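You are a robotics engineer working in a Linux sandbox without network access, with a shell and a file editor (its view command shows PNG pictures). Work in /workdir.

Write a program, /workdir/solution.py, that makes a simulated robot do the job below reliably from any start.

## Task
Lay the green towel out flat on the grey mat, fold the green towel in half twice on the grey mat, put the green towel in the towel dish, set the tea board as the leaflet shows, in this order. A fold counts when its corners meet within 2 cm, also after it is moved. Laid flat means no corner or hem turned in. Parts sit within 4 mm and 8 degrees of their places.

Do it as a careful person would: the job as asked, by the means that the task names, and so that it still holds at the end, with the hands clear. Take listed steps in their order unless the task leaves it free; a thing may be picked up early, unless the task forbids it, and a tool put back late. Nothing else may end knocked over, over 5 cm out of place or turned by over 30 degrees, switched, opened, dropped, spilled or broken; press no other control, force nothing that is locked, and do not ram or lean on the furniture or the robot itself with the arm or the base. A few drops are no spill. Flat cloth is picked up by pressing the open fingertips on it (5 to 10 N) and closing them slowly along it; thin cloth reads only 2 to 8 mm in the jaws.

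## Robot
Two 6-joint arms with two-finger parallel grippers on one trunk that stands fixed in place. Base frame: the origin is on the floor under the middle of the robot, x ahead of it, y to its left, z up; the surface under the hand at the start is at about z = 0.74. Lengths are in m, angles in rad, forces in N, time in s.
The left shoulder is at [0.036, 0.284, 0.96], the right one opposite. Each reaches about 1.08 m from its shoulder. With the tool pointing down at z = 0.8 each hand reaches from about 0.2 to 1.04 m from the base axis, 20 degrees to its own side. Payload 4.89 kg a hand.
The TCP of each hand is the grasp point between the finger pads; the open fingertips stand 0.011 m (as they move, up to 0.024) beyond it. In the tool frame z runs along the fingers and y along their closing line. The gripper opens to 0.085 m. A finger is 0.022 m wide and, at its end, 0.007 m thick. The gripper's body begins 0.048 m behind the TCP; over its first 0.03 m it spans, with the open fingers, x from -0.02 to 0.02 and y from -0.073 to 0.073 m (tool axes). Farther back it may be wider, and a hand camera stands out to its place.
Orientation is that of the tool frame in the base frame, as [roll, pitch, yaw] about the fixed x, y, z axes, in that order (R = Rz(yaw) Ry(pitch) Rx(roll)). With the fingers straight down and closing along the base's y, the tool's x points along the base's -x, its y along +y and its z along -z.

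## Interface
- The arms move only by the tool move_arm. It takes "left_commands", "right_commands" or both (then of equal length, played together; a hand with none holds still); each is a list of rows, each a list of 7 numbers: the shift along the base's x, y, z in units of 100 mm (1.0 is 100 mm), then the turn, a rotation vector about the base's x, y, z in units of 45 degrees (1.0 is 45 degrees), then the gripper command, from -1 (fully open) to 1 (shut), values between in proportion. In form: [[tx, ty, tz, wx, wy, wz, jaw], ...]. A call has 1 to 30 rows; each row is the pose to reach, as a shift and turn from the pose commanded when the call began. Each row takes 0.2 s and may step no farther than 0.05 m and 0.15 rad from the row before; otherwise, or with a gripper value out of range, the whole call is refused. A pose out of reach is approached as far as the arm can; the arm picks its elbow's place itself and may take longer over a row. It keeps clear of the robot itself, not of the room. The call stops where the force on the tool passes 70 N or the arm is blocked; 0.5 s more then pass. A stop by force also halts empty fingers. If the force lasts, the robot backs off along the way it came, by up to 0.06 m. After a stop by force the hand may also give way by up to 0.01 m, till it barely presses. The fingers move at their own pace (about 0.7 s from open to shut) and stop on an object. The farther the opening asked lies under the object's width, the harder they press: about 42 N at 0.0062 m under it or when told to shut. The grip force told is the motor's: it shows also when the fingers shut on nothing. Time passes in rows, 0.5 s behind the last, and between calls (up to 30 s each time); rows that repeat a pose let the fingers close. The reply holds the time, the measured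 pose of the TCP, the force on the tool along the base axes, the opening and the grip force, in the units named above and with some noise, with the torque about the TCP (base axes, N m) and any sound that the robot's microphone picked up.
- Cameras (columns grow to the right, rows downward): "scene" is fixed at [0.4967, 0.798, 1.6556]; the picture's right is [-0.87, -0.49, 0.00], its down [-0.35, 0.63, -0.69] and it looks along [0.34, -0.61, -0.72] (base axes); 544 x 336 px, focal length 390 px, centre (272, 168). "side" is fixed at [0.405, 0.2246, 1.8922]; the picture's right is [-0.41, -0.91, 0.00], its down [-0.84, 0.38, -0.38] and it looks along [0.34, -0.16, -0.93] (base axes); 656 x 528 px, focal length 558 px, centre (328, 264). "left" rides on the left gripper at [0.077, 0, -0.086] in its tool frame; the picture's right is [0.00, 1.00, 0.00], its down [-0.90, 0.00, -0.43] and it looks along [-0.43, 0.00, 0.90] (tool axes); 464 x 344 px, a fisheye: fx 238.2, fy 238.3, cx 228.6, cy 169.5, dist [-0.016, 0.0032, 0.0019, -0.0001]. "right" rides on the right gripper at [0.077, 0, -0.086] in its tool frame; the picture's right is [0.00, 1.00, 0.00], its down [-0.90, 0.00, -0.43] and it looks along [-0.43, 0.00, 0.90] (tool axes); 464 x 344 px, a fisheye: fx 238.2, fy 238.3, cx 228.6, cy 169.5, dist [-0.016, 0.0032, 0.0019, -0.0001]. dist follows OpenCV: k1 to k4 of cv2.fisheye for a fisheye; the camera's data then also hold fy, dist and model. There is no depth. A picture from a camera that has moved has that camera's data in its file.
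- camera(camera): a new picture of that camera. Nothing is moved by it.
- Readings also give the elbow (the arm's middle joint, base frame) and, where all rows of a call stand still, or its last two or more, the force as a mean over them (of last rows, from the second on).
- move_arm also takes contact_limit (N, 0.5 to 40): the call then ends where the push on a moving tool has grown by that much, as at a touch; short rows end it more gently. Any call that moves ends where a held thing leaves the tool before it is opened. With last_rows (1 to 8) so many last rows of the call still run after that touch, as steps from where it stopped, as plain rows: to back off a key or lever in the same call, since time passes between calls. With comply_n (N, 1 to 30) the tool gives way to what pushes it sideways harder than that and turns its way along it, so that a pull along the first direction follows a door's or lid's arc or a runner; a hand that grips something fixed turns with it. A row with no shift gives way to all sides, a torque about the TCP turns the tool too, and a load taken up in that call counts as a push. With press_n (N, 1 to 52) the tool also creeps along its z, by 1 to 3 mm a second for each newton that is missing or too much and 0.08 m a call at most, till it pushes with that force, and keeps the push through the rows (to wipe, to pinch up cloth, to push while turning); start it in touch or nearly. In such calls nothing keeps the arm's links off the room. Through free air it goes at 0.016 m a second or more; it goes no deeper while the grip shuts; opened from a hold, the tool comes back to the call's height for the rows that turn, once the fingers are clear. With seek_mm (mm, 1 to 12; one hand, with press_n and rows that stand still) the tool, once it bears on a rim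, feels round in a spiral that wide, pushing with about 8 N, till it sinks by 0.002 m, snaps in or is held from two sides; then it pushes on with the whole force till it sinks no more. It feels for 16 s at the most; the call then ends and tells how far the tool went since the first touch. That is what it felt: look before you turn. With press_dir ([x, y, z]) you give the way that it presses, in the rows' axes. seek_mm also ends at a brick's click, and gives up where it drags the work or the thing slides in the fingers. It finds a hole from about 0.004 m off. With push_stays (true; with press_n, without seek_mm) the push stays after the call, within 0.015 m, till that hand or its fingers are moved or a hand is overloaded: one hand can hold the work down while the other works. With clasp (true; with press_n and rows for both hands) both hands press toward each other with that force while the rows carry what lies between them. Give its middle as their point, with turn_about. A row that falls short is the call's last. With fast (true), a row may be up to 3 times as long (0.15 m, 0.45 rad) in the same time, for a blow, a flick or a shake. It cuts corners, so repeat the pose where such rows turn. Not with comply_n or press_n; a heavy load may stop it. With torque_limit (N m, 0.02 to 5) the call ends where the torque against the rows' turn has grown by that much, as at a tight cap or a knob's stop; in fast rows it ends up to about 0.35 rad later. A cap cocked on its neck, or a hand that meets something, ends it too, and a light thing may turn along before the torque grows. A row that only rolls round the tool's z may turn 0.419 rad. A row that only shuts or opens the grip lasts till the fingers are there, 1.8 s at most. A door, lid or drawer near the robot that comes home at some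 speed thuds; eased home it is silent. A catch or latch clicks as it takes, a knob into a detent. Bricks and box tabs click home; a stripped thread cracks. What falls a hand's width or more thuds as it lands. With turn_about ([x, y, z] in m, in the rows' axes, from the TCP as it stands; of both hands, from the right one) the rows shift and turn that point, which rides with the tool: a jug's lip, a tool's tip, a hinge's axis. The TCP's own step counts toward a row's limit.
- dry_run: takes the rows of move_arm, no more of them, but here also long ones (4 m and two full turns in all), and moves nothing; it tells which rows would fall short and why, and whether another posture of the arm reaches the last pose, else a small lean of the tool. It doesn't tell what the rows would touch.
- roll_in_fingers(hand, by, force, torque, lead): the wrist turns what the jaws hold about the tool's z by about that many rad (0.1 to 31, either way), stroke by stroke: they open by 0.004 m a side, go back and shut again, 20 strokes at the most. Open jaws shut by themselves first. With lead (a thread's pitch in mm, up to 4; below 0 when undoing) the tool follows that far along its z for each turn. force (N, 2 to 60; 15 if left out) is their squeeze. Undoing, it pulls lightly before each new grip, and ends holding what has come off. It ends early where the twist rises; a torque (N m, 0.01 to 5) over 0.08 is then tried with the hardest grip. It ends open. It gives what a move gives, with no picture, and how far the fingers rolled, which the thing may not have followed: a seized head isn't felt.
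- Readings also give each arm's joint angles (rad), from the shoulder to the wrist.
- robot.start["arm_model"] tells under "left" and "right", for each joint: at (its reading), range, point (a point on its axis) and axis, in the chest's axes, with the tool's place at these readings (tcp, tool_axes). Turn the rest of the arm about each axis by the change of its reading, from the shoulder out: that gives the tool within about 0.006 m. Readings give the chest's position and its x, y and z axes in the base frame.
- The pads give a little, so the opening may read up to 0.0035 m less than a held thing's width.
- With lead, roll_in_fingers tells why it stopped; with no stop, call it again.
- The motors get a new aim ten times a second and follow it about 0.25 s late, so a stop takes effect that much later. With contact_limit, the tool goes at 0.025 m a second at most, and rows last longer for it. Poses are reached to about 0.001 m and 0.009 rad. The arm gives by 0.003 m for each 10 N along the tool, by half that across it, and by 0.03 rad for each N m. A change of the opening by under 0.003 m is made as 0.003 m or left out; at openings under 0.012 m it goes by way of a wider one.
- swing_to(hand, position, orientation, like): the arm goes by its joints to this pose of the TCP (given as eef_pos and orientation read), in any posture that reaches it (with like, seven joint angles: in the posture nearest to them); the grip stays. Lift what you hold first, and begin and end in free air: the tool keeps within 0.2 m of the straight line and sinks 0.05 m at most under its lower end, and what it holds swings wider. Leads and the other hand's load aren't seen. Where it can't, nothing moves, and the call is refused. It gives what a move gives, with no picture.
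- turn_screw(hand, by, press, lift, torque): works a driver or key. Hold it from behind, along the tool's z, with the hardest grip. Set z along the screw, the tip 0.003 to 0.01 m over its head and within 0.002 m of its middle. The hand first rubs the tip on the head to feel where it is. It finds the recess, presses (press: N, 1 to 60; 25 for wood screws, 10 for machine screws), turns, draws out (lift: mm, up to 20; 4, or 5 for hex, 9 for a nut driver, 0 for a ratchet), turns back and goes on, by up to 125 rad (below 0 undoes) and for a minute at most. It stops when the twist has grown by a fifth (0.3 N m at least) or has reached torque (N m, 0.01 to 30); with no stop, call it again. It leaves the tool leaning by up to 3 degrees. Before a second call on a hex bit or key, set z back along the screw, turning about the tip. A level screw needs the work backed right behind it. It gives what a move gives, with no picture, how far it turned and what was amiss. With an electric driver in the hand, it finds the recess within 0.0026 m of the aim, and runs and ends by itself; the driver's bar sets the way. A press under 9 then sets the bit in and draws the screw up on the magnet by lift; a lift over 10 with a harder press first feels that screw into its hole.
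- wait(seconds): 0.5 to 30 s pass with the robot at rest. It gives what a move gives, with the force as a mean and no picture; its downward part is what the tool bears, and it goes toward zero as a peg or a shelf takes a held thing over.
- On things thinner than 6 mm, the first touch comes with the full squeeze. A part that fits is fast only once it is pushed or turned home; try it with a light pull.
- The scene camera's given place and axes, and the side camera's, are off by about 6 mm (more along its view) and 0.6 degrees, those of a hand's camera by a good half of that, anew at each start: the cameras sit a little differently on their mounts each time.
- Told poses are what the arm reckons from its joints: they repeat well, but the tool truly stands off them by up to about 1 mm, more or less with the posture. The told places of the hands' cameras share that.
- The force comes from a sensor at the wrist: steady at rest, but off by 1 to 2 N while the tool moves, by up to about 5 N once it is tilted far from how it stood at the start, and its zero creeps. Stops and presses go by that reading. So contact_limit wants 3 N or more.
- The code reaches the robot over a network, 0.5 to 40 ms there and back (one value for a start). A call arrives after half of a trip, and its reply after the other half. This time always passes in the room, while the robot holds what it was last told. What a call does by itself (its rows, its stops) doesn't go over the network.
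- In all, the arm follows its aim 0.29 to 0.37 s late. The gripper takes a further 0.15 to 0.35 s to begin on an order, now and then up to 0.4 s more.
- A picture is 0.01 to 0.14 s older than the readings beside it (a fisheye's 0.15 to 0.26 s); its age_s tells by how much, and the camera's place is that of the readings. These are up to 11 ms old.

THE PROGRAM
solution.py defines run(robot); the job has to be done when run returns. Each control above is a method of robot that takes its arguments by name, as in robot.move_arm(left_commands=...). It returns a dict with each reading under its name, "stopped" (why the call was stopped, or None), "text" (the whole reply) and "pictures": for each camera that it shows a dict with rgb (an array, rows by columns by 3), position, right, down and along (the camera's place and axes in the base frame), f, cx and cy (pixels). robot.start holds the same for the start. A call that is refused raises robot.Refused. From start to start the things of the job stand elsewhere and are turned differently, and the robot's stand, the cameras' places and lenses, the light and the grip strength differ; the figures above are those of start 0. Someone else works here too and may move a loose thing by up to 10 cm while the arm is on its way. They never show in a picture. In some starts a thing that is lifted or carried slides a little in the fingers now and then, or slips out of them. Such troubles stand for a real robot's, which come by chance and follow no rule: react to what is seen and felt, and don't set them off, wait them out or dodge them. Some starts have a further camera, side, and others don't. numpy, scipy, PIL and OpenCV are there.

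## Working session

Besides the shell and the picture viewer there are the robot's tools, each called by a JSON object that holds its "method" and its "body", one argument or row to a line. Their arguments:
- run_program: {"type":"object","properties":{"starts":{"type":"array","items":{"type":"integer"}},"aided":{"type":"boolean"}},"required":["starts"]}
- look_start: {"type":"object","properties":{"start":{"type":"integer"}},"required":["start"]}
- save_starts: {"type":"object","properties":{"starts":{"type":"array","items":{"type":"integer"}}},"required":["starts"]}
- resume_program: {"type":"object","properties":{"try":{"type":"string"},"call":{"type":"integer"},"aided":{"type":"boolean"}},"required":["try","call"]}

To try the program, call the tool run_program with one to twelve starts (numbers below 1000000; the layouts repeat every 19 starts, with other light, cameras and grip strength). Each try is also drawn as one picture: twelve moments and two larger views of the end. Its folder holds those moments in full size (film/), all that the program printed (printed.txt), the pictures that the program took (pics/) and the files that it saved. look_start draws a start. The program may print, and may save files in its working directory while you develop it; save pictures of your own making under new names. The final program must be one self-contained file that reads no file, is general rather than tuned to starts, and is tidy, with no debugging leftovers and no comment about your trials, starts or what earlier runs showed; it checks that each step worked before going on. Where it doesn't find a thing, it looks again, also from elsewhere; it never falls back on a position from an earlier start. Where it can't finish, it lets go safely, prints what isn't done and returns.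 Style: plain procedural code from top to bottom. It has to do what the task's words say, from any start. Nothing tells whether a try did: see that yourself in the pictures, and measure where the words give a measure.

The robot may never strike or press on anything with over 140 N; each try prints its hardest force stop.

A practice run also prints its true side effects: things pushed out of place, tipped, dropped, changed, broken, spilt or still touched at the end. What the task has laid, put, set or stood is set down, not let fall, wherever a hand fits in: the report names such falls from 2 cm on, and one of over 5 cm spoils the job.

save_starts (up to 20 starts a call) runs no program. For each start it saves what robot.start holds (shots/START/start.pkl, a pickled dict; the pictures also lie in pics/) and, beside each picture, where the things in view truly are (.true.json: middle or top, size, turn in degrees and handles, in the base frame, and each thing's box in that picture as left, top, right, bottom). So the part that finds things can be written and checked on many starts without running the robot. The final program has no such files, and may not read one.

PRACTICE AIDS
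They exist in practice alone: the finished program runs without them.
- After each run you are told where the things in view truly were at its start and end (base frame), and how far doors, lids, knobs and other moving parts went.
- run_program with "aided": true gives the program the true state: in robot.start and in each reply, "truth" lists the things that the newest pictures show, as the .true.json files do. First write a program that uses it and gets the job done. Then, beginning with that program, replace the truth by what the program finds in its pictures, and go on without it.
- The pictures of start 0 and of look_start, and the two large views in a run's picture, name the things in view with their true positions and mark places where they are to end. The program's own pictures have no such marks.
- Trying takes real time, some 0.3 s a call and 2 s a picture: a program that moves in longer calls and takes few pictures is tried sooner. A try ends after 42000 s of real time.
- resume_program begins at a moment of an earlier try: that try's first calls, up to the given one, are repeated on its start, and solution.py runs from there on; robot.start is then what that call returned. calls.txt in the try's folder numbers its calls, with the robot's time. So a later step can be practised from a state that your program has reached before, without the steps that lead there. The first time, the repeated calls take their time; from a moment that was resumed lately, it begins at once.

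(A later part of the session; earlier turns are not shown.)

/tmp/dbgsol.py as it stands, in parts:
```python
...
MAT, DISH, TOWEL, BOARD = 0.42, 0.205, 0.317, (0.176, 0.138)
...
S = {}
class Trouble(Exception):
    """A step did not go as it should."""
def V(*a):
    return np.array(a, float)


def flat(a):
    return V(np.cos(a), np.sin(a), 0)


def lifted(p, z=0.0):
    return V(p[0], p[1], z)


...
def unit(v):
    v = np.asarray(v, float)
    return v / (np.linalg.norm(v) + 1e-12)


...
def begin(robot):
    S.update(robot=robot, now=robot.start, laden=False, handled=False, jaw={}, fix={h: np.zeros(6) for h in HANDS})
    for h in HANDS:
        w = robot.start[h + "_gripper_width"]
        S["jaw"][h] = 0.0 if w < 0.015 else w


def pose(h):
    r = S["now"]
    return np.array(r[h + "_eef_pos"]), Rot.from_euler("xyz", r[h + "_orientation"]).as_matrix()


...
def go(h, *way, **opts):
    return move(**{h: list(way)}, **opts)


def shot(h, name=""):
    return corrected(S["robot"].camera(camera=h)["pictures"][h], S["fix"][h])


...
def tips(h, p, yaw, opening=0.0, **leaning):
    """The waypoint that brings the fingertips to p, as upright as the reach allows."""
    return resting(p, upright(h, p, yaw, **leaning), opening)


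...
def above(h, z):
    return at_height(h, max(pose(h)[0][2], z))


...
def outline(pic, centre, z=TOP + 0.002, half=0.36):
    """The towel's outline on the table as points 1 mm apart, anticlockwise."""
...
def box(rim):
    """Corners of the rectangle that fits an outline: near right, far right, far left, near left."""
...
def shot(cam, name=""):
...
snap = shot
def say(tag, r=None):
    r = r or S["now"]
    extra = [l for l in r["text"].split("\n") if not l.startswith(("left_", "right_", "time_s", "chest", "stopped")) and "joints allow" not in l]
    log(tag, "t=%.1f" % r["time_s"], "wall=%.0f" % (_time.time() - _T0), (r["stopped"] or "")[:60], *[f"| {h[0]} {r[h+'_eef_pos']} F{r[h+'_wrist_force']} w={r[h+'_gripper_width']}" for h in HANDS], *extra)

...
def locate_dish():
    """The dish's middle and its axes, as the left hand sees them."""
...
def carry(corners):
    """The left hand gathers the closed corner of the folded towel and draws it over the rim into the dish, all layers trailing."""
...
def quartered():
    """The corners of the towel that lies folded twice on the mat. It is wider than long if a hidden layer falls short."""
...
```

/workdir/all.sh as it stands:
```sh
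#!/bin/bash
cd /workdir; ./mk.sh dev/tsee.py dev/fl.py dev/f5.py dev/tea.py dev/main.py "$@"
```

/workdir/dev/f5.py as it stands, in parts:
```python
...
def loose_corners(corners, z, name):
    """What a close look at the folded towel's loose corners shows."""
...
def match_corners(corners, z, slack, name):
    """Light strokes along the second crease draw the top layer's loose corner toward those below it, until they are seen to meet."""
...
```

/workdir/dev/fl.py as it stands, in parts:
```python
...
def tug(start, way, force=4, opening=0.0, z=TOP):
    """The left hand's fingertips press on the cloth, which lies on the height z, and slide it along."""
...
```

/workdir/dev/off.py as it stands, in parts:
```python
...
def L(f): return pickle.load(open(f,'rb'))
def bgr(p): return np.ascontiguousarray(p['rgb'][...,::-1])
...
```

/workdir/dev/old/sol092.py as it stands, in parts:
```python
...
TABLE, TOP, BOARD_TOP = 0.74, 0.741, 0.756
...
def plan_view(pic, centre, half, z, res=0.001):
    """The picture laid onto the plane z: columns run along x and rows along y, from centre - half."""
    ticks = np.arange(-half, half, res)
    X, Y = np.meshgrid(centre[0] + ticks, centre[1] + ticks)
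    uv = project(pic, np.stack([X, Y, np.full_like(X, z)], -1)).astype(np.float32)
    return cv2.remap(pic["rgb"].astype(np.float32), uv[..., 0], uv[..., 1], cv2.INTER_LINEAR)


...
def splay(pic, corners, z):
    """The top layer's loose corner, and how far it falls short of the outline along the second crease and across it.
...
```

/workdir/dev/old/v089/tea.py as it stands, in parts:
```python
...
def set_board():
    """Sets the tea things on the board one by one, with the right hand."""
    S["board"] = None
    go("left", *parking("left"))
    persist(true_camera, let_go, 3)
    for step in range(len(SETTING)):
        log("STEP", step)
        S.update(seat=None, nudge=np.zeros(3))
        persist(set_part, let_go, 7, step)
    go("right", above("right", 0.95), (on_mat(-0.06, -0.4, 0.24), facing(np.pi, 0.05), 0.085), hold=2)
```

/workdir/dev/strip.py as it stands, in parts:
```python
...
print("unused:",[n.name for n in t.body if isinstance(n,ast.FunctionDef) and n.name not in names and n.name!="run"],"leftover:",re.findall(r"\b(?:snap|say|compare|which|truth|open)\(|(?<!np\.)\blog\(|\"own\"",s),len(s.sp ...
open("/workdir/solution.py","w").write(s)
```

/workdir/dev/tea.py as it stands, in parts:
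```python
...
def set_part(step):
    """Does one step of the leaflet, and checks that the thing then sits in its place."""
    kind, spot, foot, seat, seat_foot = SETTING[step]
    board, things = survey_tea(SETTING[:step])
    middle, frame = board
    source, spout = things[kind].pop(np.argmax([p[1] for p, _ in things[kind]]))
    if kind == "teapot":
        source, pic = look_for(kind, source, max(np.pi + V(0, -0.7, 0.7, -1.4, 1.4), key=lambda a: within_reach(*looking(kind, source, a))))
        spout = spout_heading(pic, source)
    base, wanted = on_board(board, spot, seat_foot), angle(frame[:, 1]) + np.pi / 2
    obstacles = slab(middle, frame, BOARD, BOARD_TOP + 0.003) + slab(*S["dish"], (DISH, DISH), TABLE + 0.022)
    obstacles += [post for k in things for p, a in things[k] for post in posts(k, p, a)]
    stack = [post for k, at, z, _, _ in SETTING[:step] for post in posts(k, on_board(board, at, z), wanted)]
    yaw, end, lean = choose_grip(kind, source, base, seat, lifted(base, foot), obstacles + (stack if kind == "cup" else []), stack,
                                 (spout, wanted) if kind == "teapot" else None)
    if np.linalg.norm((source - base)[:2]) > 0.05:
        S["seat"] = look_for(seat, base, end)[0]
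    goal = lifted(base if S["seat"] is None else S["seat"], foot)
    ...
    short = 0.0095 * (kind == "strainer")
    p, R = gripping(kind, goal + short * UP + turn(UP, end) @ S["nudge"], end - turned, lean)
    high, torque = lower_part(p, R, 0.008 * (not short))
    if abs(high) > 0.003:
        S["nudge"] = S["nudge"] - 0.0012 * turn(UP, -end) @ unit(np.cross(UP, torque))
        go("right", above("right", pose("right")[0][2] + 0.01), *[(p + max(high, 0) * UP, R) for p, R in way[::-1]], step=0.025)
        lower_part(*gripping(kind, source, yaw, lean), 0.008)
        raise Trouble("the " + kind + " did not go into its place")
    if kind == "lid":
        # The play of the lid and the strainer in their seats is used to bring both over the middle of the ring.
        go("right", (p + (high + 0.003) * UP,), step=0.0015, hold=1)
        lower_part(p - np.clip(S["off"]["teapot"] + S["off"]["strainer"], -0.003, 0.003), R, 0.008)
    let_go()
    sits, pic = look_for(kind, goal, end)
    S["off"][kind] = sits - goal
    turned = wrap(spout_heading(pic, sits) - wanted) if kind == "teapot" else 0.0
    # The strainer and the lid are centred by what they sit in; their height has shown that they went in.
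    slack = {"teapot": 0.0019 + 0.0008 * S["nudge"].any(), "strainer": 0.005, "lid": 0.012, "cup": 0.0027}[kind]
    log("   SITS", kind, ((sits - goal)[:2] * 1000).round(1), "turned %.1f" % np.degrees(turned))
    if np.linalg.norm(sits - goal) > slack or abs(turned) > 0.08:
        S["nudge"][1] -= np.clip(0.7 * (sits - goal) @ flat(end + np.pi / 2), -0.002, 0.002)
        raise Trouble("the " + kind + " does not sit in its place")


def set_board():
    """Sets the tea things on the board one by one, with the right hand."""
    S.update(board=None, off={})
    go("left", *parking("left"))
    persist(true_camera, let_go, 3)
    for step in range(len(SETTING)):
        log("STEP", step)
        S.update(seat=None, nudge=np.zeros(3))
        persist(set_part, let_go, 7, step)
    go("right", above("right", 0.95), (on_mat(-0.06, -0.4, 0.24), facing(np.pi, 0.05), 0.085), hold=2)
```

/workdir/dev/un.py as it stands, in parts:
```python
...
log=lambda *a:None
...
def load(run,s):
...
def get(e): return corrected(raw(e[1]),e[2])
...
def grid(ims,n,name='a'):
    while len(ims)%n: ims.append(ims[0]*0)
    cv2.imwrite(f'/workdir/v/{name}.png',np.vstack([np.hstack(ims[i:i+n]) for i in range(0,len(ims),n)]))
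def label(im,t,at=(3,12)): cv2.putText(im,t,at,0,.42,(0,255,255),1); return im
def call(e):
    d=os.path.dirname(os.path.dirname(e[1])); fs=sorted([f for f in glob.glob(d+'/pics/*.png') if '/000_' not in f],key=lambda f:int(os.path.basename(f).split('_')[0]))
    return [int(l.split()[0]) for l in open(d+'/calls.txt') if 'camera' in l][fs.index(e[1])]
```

View /workdir/v/a.png

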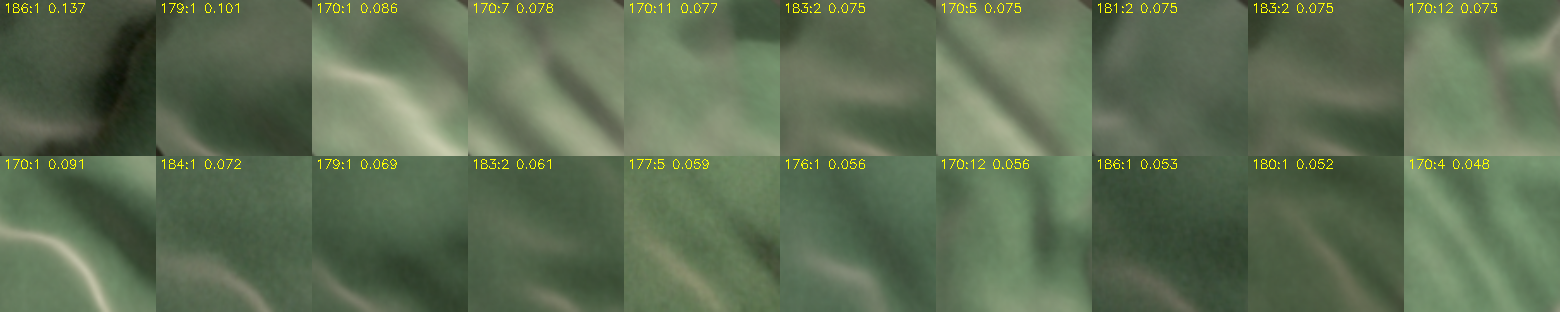

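```bash
cd /workdir; cat > /tmp/w7.py <<'E'
exec(open('/workdir/dev/un.py').read()); exec(open('/workdir/dev/old/sol092.py').read())
D=L('/tmp/w5.pk'); R=[]
def relief(pic, corners, z):
    return np.log(cv2.GaussianBlur(plan_view(pic, corners.mean(0), 0.06, z), (0, 0), 4).sum(-1) + 10)
prev=None
for n,e,c,again in D:
    if e[0]=='dish': continue
    p=get(e); z=TOP+(.002 if e[0]=='cornermat' else .007); im=relief(p,c,z); r=splay(p,c,z)
    if again and r and pr: R.append((round(float((im-prev).std()),3),round(float(np.percentile(abs(im-prev-np.median(im-prev)),90)),3),n,e[0][6:],round(pr[1]*1000),round(r[1]*1000),round(float(np.linalg.norm(p['position']-pp))*1000)))
    prev,pr,pp=im,r,p['position']
R.sort(reverse=True); print(len(R))
for r in R[:8]: print(*r)
print([(r[3][0],r[4],r[5]) for r in R[8:]])
E
python3 /tmp/w7.py; sed -n '/^def carry/,$p' dev/f5.py; grep -n "splay\|loose\|match" dev/fake.py | cut -c1-220
```

```text
31
0.391 0.729 186:1 dish 19 3 1
0.091 0.175 172:1 dish 19 15 1
0.09 0.153 170:12 dish 15 14 1
0.085 0.147 170:12 dish 14 14 1
0.084 0.143 189:1 mat 20 10 2
0.083 0.113 181:12 dish 18 14 1
0.082 0.13 170:1 mat 20 7 1
0.079 0.132 175:7 dish 15 12 1
[('d', 21, 20), ('m', 19, 7), ('d', 19, 6), ('m', 18, 6), ('d', 20, 11), ('d', 21, 19), ('d', 14, 8), ('d', 15, 13), ('d', 16, 15), ('m', 17, 7), ('d', 12, 14), ('m', 22, 0), ('d', 19, 10), ('d', 20, 11), ('d', 15, 12), ('d', 14, 10), ('d', 14, 7), ('d', 13, 11), ('d', 11, 11), ('d', 14, 15), ('d', 12, 9), ('d', 15, 5), ('d', 22, 10)]
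def carry(corners):
    """The left hand gathers the closed corner of the folded towel and draws it over the rim into the dish, all layers trailing."""
    inward = unit(corners[3] - corners[1])
    for attempt in range(3):
        start = corners[1] + (0.017 + 0.007 * attempt) * inward
        pinch({"left": grip("left", start, np.cross(UP, inward), angle(inward))}, 0.072, lift=0.004)
        snap("left", "gathered")
        if width("left") > 0.003 - 0.001 * attempt:
            break
        go("left", (None, None, 0.04), hold=3)
    else:
        raise Trouble("the folded towel could not be pinched")
    dish, frame = S["dish"]
    goal, yaw = dish + frame @ [0.058, -0.069, 0] + 0.004 * attempt * inward, angle(frame @ [-1, 1, 0])
    way = [tips("left", lifted(start + (goal - start) * t, TOP + z), yaw, level=0.75, spare=0.008) for t, z in ((0.04, 0.03), (0.12, 0.05), (0.45, 0.055), (0.8, 0.04), (0.92, 0.025), (1, 0.009))]
    for w in way[:3], way[3:]:
        go("left", *w, step=0.012, hold=1)
        snap("left", "carried")
    go("left", (None, None, 0.035), hold=4)
    withdraw(["left"])
    go("left", (lifted(dish, 0.94) + [-0.04, 0.04, 0], tool(0, 0.35, -0.3), 0.085), hold=2)
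    corners = folded(outline(shot("left", "dish"), dish, TOP + 0.008, 0.2), (0.149, 0.143), (0.171, 0.1615), 0.02)
    if abs((corners - dish) @ frame).max() > DISH / 2 + 0.005:
        raise Trouble("the towel does not lie inside the dish")
    match_corners(corners, TOP + 0.007, 0.011, "cornerdish")


def loose_corners(corners, z, name):
    """What a close look at the folded towel's loose corners shows."""
    out = unit(corners[3] - corners[1])
    go("left", above("left", 0.86))
    for lean, back in ((0.3, 0.052), (0.22, 0.066)):
        place, R = corners[3] - back * out, turn(UP, angle(out)) @ tool(np.pi, lean, np.pi)
        go("left", (lifted(place, TOP + 0.1), R, 0.085), (lifted(place, TOP + 0.055),), hold=3)
        seen = splay(shot("left", name), corners, z)
        log("   probe", name, corners.round(4).tolist())
        log("SPLAY", seen and seen[1:])
        if seen:
            return seen
    raise Trouble("the loose corners of the folded towel were not seen")


def match_corners(corners, z, slack, name):
    """Light strokes along the second crease draw the top layer's loose corner toward those below it, until they are seen to meet."""
    for attempt in range(3):
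        top, along, across = loose_corners(corners, z, name)
        if across > 0.0115:
            break
        if along < min(slack + 0.0025 * attempt, 0.017):
            return
        tug(top + 0.025 * unit(corners[1] - corners[3]), unit(corners[3] - corners[0]) * min(along - 0.004, 0.012), z=z + 0.002)
    raise Trouble("the loose corners of the folded towel do not meet")


def quartered():
    """The corners of the towel that lies folded twice on the mat. It is wider than long if a hidden layer falls short."""
    corners = folded(survey("two"), (0.155, 0.15), (0.1672, 0.1645), 0.021)
    if np.linalg.norm(corners[3] - corners[0]) > np.linalg.norm(corners[1] - corners[0]) + 0.0012:
        raise Trouble("the layers of the folded towel have shifted")
    match_corners(corners, TOP + 0.002, 0.016, "cornermat")
    go("left", above("left", 0.86))
    return corners


def put_towel_away():
    """Lays the towel out, folds it twice and puts it in the dish."""
    pick_up()
    take_diagonal()
    lay_triangle()
    take_apex()
    lay_sheet()
    walk_on()
    fold_one(smooth())
    hem = bare_margin(folded(survey("one"), (0.1515, 0.31), (0.166, 0.3235), 0.0135))
    fold_two(*pinch_middle(box(survey("staggered")), hem))
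    locate_dish()
    carry(quartered())
```

```bash
cd /workdir; python3 - <<'E'
def sub(p,pairs):
    s=open(p).read()
    for a,b in pairs:
        assert s.count(a)==1,a
        s=s.replace(a,b)
    open(p,'w').write(s)
sub('dev/f5.py',[
('''    way = [tips("left", lifted(start + (goal - start) * t, TOP + z), yaw, level=0.75, spare=0.008) for t, z in ((0.04, 0.03), (0.12, 0.05), (0.45, 0.055), (0.8, 0.04), (0.92, 0.025), (1, 0.009))]
''','''    bow = goal + flat(yaw) * np.linalg.norm(goal - start) / 2
    way = [tips("left", lifted((1 - t) ** 2 * start + 2 * t * (1 - t) * bow + t ** 2 * goal, TOP + z), yaw, level=0.75, spare=0.008)
           for t, z in ((0.04, 0.03), (0.12, 0.05), (0.45, 0.055), (0.8, 0.04), (0.92, 0.025), (1, 0.009))]
'''),
('''    match_corners(corners, TOP + 0.007, 0.011, "cornerdish")
''','''    # Corners that lean on the wall look farther apart than they are.
    leaning = abs((corners[3] - dish) @ frame).max() > DISH / 2 - 0.007
    match_corners(corners, TOP + 0.007, 0.017 if leaning else 0.011, "cornerdish")
'''),
('''"""What a close look at the folded towel's loose corners shows."""''','''"""What a close look shows of the folded towel's loose corners, and the shading of its middle."""'''),
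('''        seen = splay(shot("left", name), corners, z)
''','''        pic = shot("left", name)
        seen = splay(pic, corners, z)
'''),
('''            return seen
''','''            return (*seen, np.log(cv2.GaussianBlur(plan_view(pic, corners.mean(0), 0.06, z), (0, 0), 4).sum(-1) + 10))
'''),
('''    for attempt in range(3):
        top, along, across = loose_corners(corners, z, name)
        if across > 0.0115:
            break
        if along < min(slack + 0.0025 * attempt, 0.017):
            return
        tug(top + 0.025 * unit(corners[1] - corners[3]), unit(corners[3] - corners[0]) * min(along - 0.004, 0.012), z=z + 0.002)
''','''    before = None
    for attempt in range(3):
        top, along, across, shading = loose_corners(corners, z, name)
        log("   change", attempt and (shading - before).std())
        if attempt and (shading - before).std() > 0.12:
            raise Trouble("a layer of the folded towel has been turned back")
        if across < 0.0115 and along < min(slack + 0.0025 * attempt, 0.017):
            return
        if across > 0.0115 or attempt == 2:
            break
        before = shading
        tug(top + 0.025 * unit(corners[1] - corners[3]), unit(corners[3] - corners[0]) * min(along - 0.004, 0.012), z=z + 0.002)
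        go("left", above("left", pose("left")[0][2] + 0.018), (None, None, 0.03), step=0.005, hold=3)
''')])
sub('dev/tea.py',[
('''    if kind == "lid":
        # The play''','''    if kind == "teapot":
        S["ring"] = goal
    if kind == "lid":
        # The play'''),
('''p - np.clip(S["off"]["teapot"] + S["off"]["strainer"], -0.003, 0.003)''','''p + np.clip(lifted(S["ring"] - goal), -0.003, 0.003)'''),
('''    S["off"][kind] = sits - goal
''',''),
('''S.update(board=None, off={})''','''S["board"] = None''')])
E
grep -n camera runs/092_start186/calls.txt | awk '{print $1}' | cut -d: -f2 | awk '$1>200&&$1<250' | tr '\n' ' '; sed -n '235,245p' runs/092_start186/calls.txt | tr '\n' ';'; python3 - <<'E'
exec(open('/workdir/dev/un.py').read())
for s in (184,186):
    a=load('092',s)[0]; print(s,[(e[0],call(e)) for e in a[-9:]],L(f'/workdir/runs/092_start{s}/fix.pk')['left'].round(5).tolist())
    e=[e for e in a if e[0]=='dish'][0]; print(box(outline(get(e),V(.885,.027,0),TOP+.008,.2)).round(4).tolist())
E
```

```text
202 209 212 214 216 218 220 222 224 226 237 239 241 243 245 235 490.7 s move_arm;236 492.6 s move_arm;237 492.6 s camera;238 496.5 s move_arm;239 496.5 s camera;240 501.4 s move_arm;241 501.4 s camera;242 504.4 s move_arm;243 504.5 s camera;244 507.1 s move_arm;245 507.1 s camera;184 [('survey', 148), ('hem', 150), ('dishlook', 172), ('survey', 174), ('cornermat', 177), ('dish', 192), ('cornerdish', 195), ('cornerdish', 202), ('cornerdish', 209)] [0.00012, -0.00053, -0.00043, 0.00083, -0.00238, 0.00102]
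[[0.7949, -0.0162, 0.0], [0.9428, -0.0648, 0.0], [0.9912, 0.0822, 0.0], [0.8432, 0.1309, 0.0]]
186 [('survey', 144), ('hem', 146), ('dishlook', 167), ('survey', 169), ('cornermat', 172), ('dish', 192), ('cornerdish', 195), ('cornerdish', 202), ('cornerdish', 209)] [0.00178, 0.0026, -0.00347, 0.00385, 0.00389, 0.00435]
[[0.8064, -0.054, 0.0], [0.957, -0.058, 0.0], [0.9611, 0.0966, 0.0], [0.8105, 0.1006, 0.0]]
```

```bash
cd /workdir; cat > dev/e37.py <<'E'

def run(robot):
    begin(robot)
    S.update(mat=V(.81, .37, 0), front=.571, side=-.324)
    try:
        say("start")
        if pose("left")[0][2] < 0.785:
            S["fix"]["left"] = V(0.00178, 0.0026, -0.00347, 0.00385, 0.00389, 0.00435)
            snap("left", "down")
            go("left", above("left", pose("left")[0][2] + 0.018), step=0.005); say("up"); snap("left", "up")
            go("left", (None, None, 0.03), step=0.005, hold=3); say("open"); snap("left", "open")
            go("left", above("left", 0.86)); snap("left", "high")
            loose_corners(np.array([[0.8064, -0.054, 0.0], [0.957, -0.058, 0.0], [0.9611, 0.0966, 0.0], [0.8105, 0.1006, 0.0]]), TOP + .007, "cornerdish")
        else:
            S["fix"]["left"] = V(0.00012, -0.00053, -0.00043, 0.00083, -0.00238, 0.00102)
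            go("left", above("left", 0.86))
            locate_dish()
            carry(quartered())
    except Trouble as e:
        log("TROUBLE", e); print("trouble", e)
E
./all.sh && timeout 500 python3 dev/fake.py 1 6 7 9 2>&1 | grep " ok \|Error" | cut -c1-200; ./all.sh dev/e37.py
```

```text
1 TypeError("string indices must be integers, not 'str'") ['persist(put_towel_away, put_down, 20)', 'return job(*args)', 'carry(quartered())']
6 TypeError("string indices must be integers, not 'str'") ['persist(put_towel_away, put_down, 20)', 'return job(*args)', 'carry(quartered())']
7 TypeError("string indices must be integers, not 'str'") ['persist(put_towel_away, put_down, 20)', 'return job(*args)', 'carry(quartered())']
9 TypeError("string indices must be integers, not 'str'") ['persist(put_towel_away, put_down, 20)', 'return job(*args)', 'carry(quartered())']
```

{"method": "resume_program", "body": {
  "try": "092_start186",
  "call": 206,
  "aided": true
}}

```text
start 186: the program ran to its end; ended at 444 s after 12 calls; force stops 0; side effects: none; picture: runs/093_start186/film.png
truly, at the start (base frame, m): green towel middle [0.943, -0.213, 0.761], its own corners [[0.976, -0.14, 0.741], [1.004, -0.274, 0.741], [0.925, -0.265, 0.759], [0.908, -0.093, 0.741]], 32% lying open; grey mat top [0.81, 0.37, 0.741], turned -90.0 degrees; towel dish top [0.885, 0.027, 0.744], turned -90.0 degrees; tea board middle [0.674, 0.031, 0.75], turned -87.0 degrees; clay teapot middle [0.72, -0.148, 0.766], turned -86.0 degrees; tea strainer middle [0.739, -0.268, 0.759], turned -2.0 degrees; teapot lid middle [0.797, -0.265, 0.756], turned -90.0 degrees; tasting cup middle [0.639, -0.119, 0.757], turned -160.0 degrees; tasting cup middle [0.635, -0.188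, 0.757], turned -90.0 degrees; tasting cup middle [0.656, -0.261, 0.757], turned 176.0 degrees; leaflet middle [0.57, -0.447, 0.873], turned 0.0 degrees; towel dish middle [0.885, 0.027, 0.75], turned -90.0 degrees; brown sugar jar middle [0.605, -0.605, 0.807], turned 0.0 degrees
truly, at the end (base frame, m): green towel middle [0.883, 0.05, 0.749], its own corners [[0.836, 0.143, 0.763], [0.817, 0.125, 0.748], [0.817, 0.129, 0.746], [0.822, 0.129, 0.745]], 26% lying open; grey mat top [0.81, 0.37, 0.741], turned -90.0 degrees; towel dish top [0.885, 0.03, 0.744], turned -91.0 degrees; tea board middle [0.674, 0.031, 0.75], turned -87.0 degrees; clay teapot middle [0.72, -0.148, 0.766], turned -86.0 degrees; tea strainer middle [0.739, -0.268, 0.759], turned -2.0 degrees; teapot lid middle [0.797, -0.265, 0.756], turned -90.0 degrees; tasting cup middle [0.639, -0.119, 0.757], turned -160.0 degrees; tasting cup middle [0.635, -0.188, 0.757], turned -90.0 degrees; tasting cup middle [0.656, -0.261, 0.757], turned 176.0 degrees; towel dish middle [0.885, 0.03, 0.75], turned -91.0 degrees; leaflet middle [1.183, 0.021, 0.873], turned -85.0 degrees; leaflet middle [0.57, -0.447, 0.873], turned 0.0 degrees
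trouble the loose corners of the folded towel were not seen
```

```bash
cd /workdir; cut -c1-190 runs/093_start186/log.txt; rm -f v/a.png; python3 - <<'E'
exec(open('/workdir/dev/un.py').read())
grid([label(np.clip(255*(bgr(L(f))/255.)**.7,0,255).astype(np.uint8),f[-14:]) for f in sorted(glob.glob('/workdir/runs/093_start186/k*.pkl'))],3)
E
```

```text
start t=433.9 wall=1084  | l [0.8332, 0.0953, 0.7735] F[-0.6, -2.1, 4.7] w=0.0 | r [0.5402, -0.0503, 0.9611] F[1.6, 2.3, 1.1] w=0.024
   towel down open 0.25 own [[0.822, 0.112, 0.748], [0.814, 0.11, 0.748], [0.816, 0.124, 0.746], [0.821, 0.125, 0.745]] top 0.773 spread 0.017 k1
up t=435.4 wall=1092  | l [0.8331, 0.0963, 0.7892] F[-0.6, -0.9, -0.7] w=0.0 | r [0.5403, -0.0503, 0.961] F[1.4, 2.1, 1.1] w=0.024
   towel up open 0.25 own [[0.826, 0.114, 0.751], [0.817, 0.121, 0.748], [0.816, 0.124, 0.746], [0.821, 0.124, 0.745]] top 0.772 spread 0.015 k2
open t=437.5 wall=1101  | l [0.8331, 0.0963, 0.7892] F[-0.7, -1.0, -0.4] w=0.03 | r [0.5403, -0.0503, 0.961] F[1.7, 2.3, 1.2] w=0.024
   towel open open 0.25 own [[0.83, 0.127, 0.751], [0.817, 0.124, 0.748], [0.817, 0.129, 0.746], [0.822, 0.129, 0.745]] top 0.771 spread 0.014 k3
   towel high open 0.23 own [[0.822, 0.131, 0.829], [0.817, 0.124, 0.748], [0.817, 0.129, 0.746], [0.822, 0.129, 0.745]] top 0.84 spread 0.084 k4
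   towel cornerdish open 0.26 own [[0.836, 0.143, 0.763], [0.817, 0.125, 0.748], [0.817, 0.129, 0.746], [0.822, 0.129, 0.745]] top 0.769 spread 0.030 k5
   probe cornerdish [[0.8064, -0.054, 0.0], [0.957, -0.058, 0.0], [0.9611, 0.0966, 0.0], [0.8105, 0.1006, 0.0]]
SPLAY None
   towel cornerdish open 0.26 own [[0.836, 0.143, 0.763], [0.817, 0.125, 0.748], [0.817, 0.129, 0.746], [0.822, 0.129, 0.745]] top 0.769 spread 0.030 k6
   probe cornerdish [[0.8064, -0.054, 0.0], [0.957, -0.058, 0.0], [0.9611, 0.0966, 0.0], [0.8105, 0.1006, 0.0]]
SPLAY None
TROUBLE the loose corners of the folded towel were not seen
```

View /workdir/v/a.png

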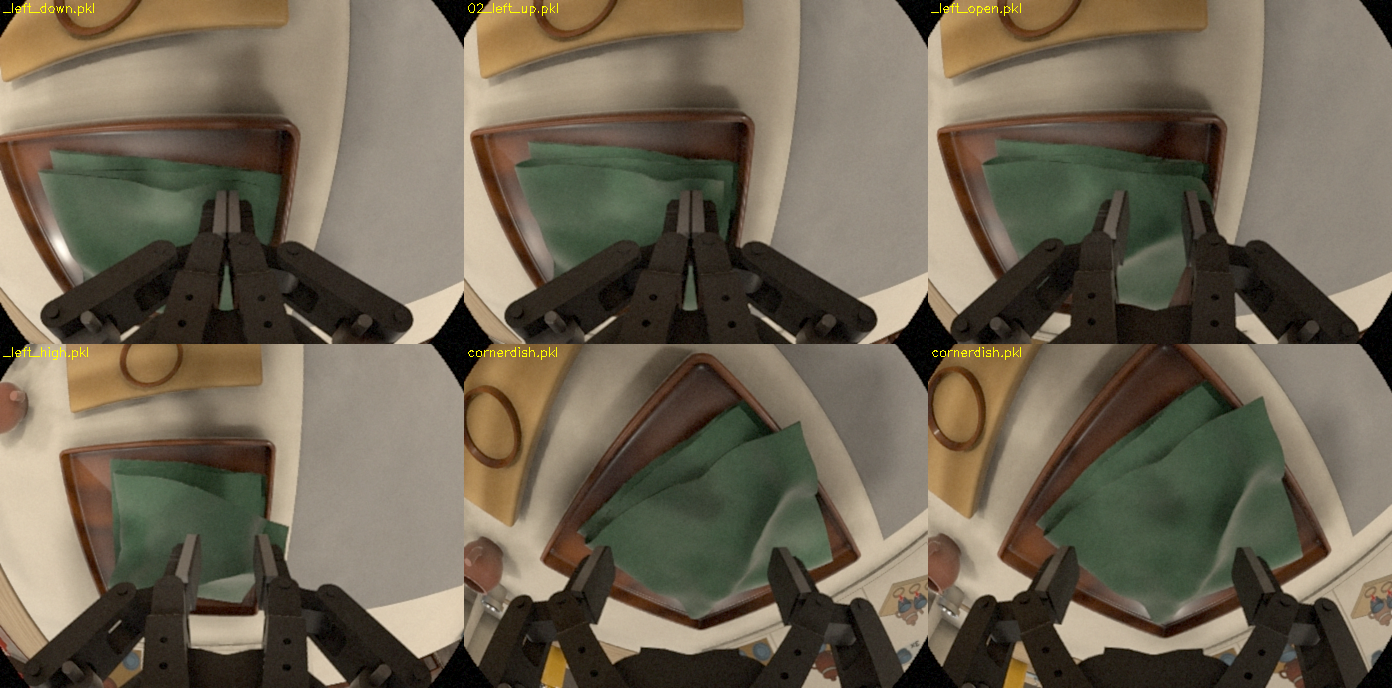

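```bash
cd /workdir; sed -i '/pose("left")\[0\]\[2\] + 0.018), (None, None, 0.03)/d' dev/f5.py; grep -n "outline\b\|splay" dev/fake.py dev/stub.py | cut -c1-200 | head; ./all.sh dev/e37.py
```

```text
dev/stub.py:17:def outline(pic, c, *a, **k):
dev/stub.py:44:def splay(p,c,z):
```

{"method": "resume_program", "body": {
  "try": "092_start184",
  "call": 177,
  "aided": true
}}

```text
start 184: the program ran to its end; ended at 441 s after 35 calls; force stops 0; side effects: none; picture: runs/094_start184/film.png
truly, at the start (base frame, m): green towel middle [0.919, -0.218, 0.76], its own corners [[0.963, -0.148, 0.741], [0.989, -0.276, 0.741], [0.889, -0.207, 0.781], [0.885, -0.114, 0.741]], 26% lying open; grey mat top [0.81, 0.37, 0.741], turned -90.0 degrees; towel dish top [0.885, 0.027, 0.744], turned -90.0 degrees; tea board middle [0.661, 0.048, 0.75], turned -90.0 degrees; clay teapot middle [0.718, -0.145, 0.766], turned -89.0 degrees; tea strainer middle [0.703, -0.285, 0.759], turned 113.0 degrees; teapot lid middle [0.796, -0.277, 0.756], turned -92.0 degrees; tasting cup middle [0.638, -0.139, 0.757], turned -81.0 degrees; tasting cup middle [0.641, -0.209, 0.757], turned -88.0 degrees; tasting cup middle [0.635, -0.282, 0.757], turned 4.0 degrees; leaflet middle [0.57, -0.447, 0.873], turned 0.0 degrees; brown sugar jar middle [0.605, -0.605, 0.807], turned 0.0 degrees; syrup stand middle [0.77, -0.65, 0.764], turned 0.0 degrees; honey jar middle [0.935, -0.605, 0.807], turned 0.0 degrees
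truly, at the end (base frame, m): green towel middle [0.889, 0.037, 0.748], its own corners [[0.831, 0.119, 0.752], [0.829, 0.12, 0.751], [0.832, 0.126, 0.753], [0.837, 0.126, 0.751]], 26% lying open; grey mat top [0.81, 0.37, 0.741], turned -90.0 degrees; towel dish top [0.885, 0.029, 0.744], turned -90.0 degrees; tea board middle [0.661, 0.048, 0.75], turned -90.0 degrees; clay teapot middle [0.718, -0.145, 0.766], turned -89.0 degrees; tea strainer middle [0.703, -0.285, 0.759], turned 113.0 degrees; teapot lid middle [0.796, -0.277, 0.756], turned -92.0 degrees; tasting cup middle [0.638, -0.139, 0.757], turned -81.0 degrees; tasting cup middle [0.641, -0.209, 0.757], turned -88.0 degrees; tasting cup middle [0.635, -0.282, 0.757], turned 4.0 degrees; towel dish middle [0.885, 0.029, 0.75], turned -90.0 degrees; leaflet middle [1.149, -0.094, 0.873], turned -90.0 degrees; leaflet middle [0.57, -0.447, 0.873], turned 0.0 degrees
```

```bash
cd /workdir; grep "SPLAY\|change\|probe\|spread" runs/094_start184/log.txt | sed 's/own.*top//' | cut -c1-170; sed -n 1,16p dev/stub.py | cut -c1-160; sed -n 42,52p dev/stub.py | cut -c1-200; rm -f v/a.png; python3 - <<'E'
exec(open('/workdir/dev/un.py').read())
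grid([label(np.clip(255*(bgr(L(f))/255.)**.7,0,255).astype(np.uint8),f[-14:]) for f in sorted(glob.glob('/workdir/runs/094_start184/k*.pkl'))[-6:]],3)
E
```

```text
   towel dishlook open 0.27  0.756 spread 0.013 k1
   towel two open 0.27  0.756 spread 0.013 k2
   towel cornermat open 0.27  0.756 spread 0.013 k3
   probe cornermat [[0.622, 0.1767, 0.0], [0.786, 0.1767, 0.0], [0.786, 0.333, 0.0], [0.622, 0.333, 0.0]]
SPLAY (np.float64(0.002700000000000015), np.float64(0.0030000000000000165))
   change 0
   towel gathered open 0.25  0.773 spread 0.014 k4
   towel carried open 0.21  0.825 spread 0.017 k5
   towel carried open 0.24  0.776 spread 0.017 k6
   towel dish open 0.26  0.768 spread 0.017 k7
   towel cornerdish open 0.26  0.768 spread 0.017 k8
   probe cornerdish [[0.7984, -0.0328, 0.0], [0.9473, -0.0641, 0.0], [0.9795, 0.0891, 0.0], [0.8307, 0.1204, 0.0]]
SPLAY (np.float64(0.019600000000000003), np.float64(0.0024000000000000132))
   change 0
   towel cornerdish open 0.26  0.765 spread 0.010 k9
   probe cornerdish [[0.7984, -0.0328, 0.0], [0.9473, -0.0641, 0.0], [0.9795, 0.0891, 0.0], [0.8307, 0.1204, 0.0]]
SPLAY (np.float64(0.011199999999999957), np.float64(0.0030000000000000165))
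   change 0.04148852
import json as _j, glob as _g
_st={"k":0}
_my=truth("grey mat",_fake.start)[0]["top"][1]
def shot(cam,name=""): _st["name"]=name; return name
def snap(*a): pass
def find_mat(p,c): return V(.81,_my,0),0.0
def find_dish(p,c): return V(.885,_my-.343,0),0.0
def find_board(p,c): return V(.67,.113 if which() in (1,4) else _my-.315,0),1.6
def calibrate(p,m,y,d): return np.zeros(6),m,y
def towel_mask(pic,c,half,z):
    t=truth("green towel",_fake.start)[0]["centre"] if not _st.get("again") else _st["again"]; X,Y=np.meshgrid(*[np.arange(-half,half,.001)]*2)
    return np.hypot(X+c[0]-t[0],Y+c[1]-t[1])<.07
def hanging_tip(pics,top):
    _st["k"]+=1
    return top-[0,0,(.3 if top[1]<_my-.2 and top[0]>.72 else .33 if _st["k"]<4 and _st.get("twice") else .42)]
_st["twice"]=True
    _st["h"]=_st.get("h",0)+1; return 0.0,0.01*(_st["h"]%3!=1)
def set_board(): pass
def splay(p,c,z):
    _st["sp"]=_st.get("sp",0)+1; return c[3]-[0,.015,0],0.02 if _st["sp"]%2 else 0.01,0.003
def table_edge(p,s,out): return V(.571,_my-.694,0)
def corrected(p,f): return p
```

View /workdir/v/a.png

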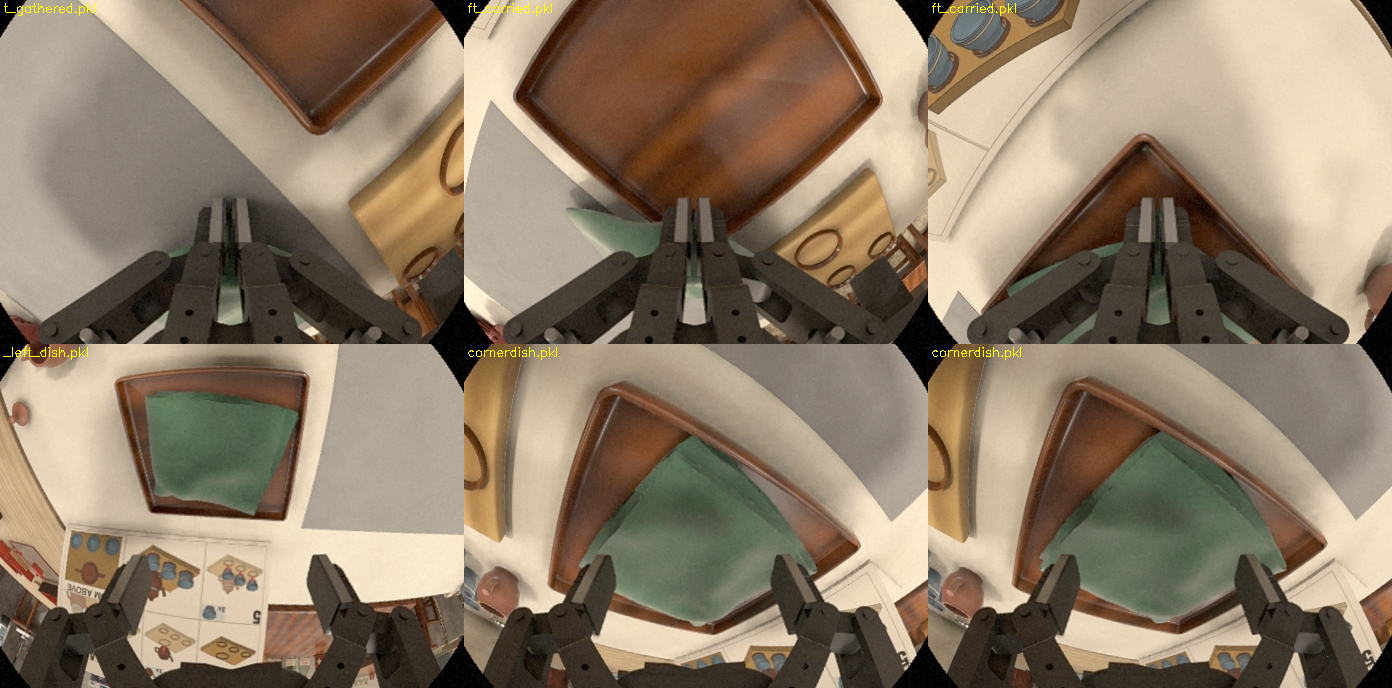

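```bash
cd /workdir; echo 'def plan_view(*a): return np.ones((120,120,3),np.float32)' >> dev/stub.py; sed -i 's/put_down, 20)/put_down, 16)/' dev/main.py; ./all.sh && timeout 500 python3 dev/fake.py 1 4 6 7 9 2>&1 | grep " ok \|Error" | cut -c1-160; python3 dev/strip.py; python3 -m py_compile solution.py; diff solution.py dev/old/sol092.py | grep '^<'; cp solution.py dev/old/sol095.py
python3 - <<'E'
exec(open('/workdir/dev/un.py').read()); exec(open('/workdir/solution.py').read())
D=L('/tmp/w5.pk'); G={}
for n,e,c,_ in D:
    if e[0]!='dish': G.setdefault((n,e[0]),[]).append((e,c))
go=tug=above=lambda *a,**k:None
out={}
for (n,k),v in G.items():
    it=iter(v); shot=lambda h:get(next(it)[0])
    try: match_corners(v[0][1],TOP+(.002 if k=='cornermat' else .007),.016 if k=='cornermat' else .011); r='ok'
    except (Trouble,StopIteration) as t: r=str(t)
    out.setdefault(r,[]).append(n)
for r,v in out.items(): print(repr(r),len(v),v[:9] if r!='ok' else '')
E
```

```text
1 ok 863 gap [0.046, 212.0, 0.0, 4.0] spare {'left': [0.007, 244.0], 'right': [0.007, 24.0]}
4 ok 865 gap [0.046, 212.0, 0.0, 4.0] spare {'left': [0.007, 244.0], 'right': [0.007, 24.0]}
6 ok 862 gap [0.03, 45.0, 5.0, 3.0] spare {'left': [0.008, 263.0], 'right': [0.017, 11.0]}
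7 ok 861 gap [0.053, 241.0, 0.0, 7.0] spare {'left': [0.007, 243.0], 'right': [0.007, 11.0]}
9 ok 861 gap [0.047, 212.0, 0.0, 4.0] spare {'left': [0.006, 244.0], 'right': [0.005, 24.0]}
unused: [] leftover: [] 1593 lines
<     bow = goal + flat(yaw) * np.linalg.norm(goal - start) / 2
<     way = [tips("left", lifted((1 - t) ** 2 * start + 2 * t * (1 - t) * bow + t ** 2 * goal, TOP + z), yaw, level=0.75, spare=0.008)
<            for t, z in ((0.04, 0.03), (0.12, 0.05), (0.45, 0.055), (0.8, 0.04), (0.92, 0.025), (1, 0.009))]
<     # Corners that lean on the wall look farther apart than they are.
<     leaning = abs((corners[3] - dish) @ frame).max() > DISH / 2 - 0.007
<     match_corners(corners, TOP + 0.007, 0.017 if leaning else 0.011)
<     """What a close look shows of the folded towel's loose corners, and the shading of its middle."""
<         pic = shot("left")
<         seen = splay(pic, corners, z)
<             return (*seen, np.log(cv2.GaussianBlur(plan_view(pic, corners.mean(0), 0.06, z), (0, 0), 4).sum(-1) + 10))
<     before = None
<         top, along, across, shading = loose_corners(corners, z)
<         if attempt and (shading - before).std() > 0.12:
<             raise Trouble("a layer of the folded towel has been turned back")
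<         if across < 0.0115 and along < min(slack + 0.0025 * attempt, 0.017):
<             return
<         if across > 0.0115 or attempt == 2:
<         before = shading
<     if kind == "teapot":
<         S["ring"] = goal
<         lower_part(p + np.clip(lifted(S["ring"] - goal), -0.003, 0.003), R, 0.008)
<     S["board"] = None
<         persist(put_towel_away, put_down, 16)
'ok' 57 
'the loose corners of the folded towel do not meet' 9 ['169:3', '170:5', '170:7', '170:9', '170:10', '170:11', '181:2', '181:3', '188:3']
'a layer of the folded towel has been turned back' 1 ['186:1']
```

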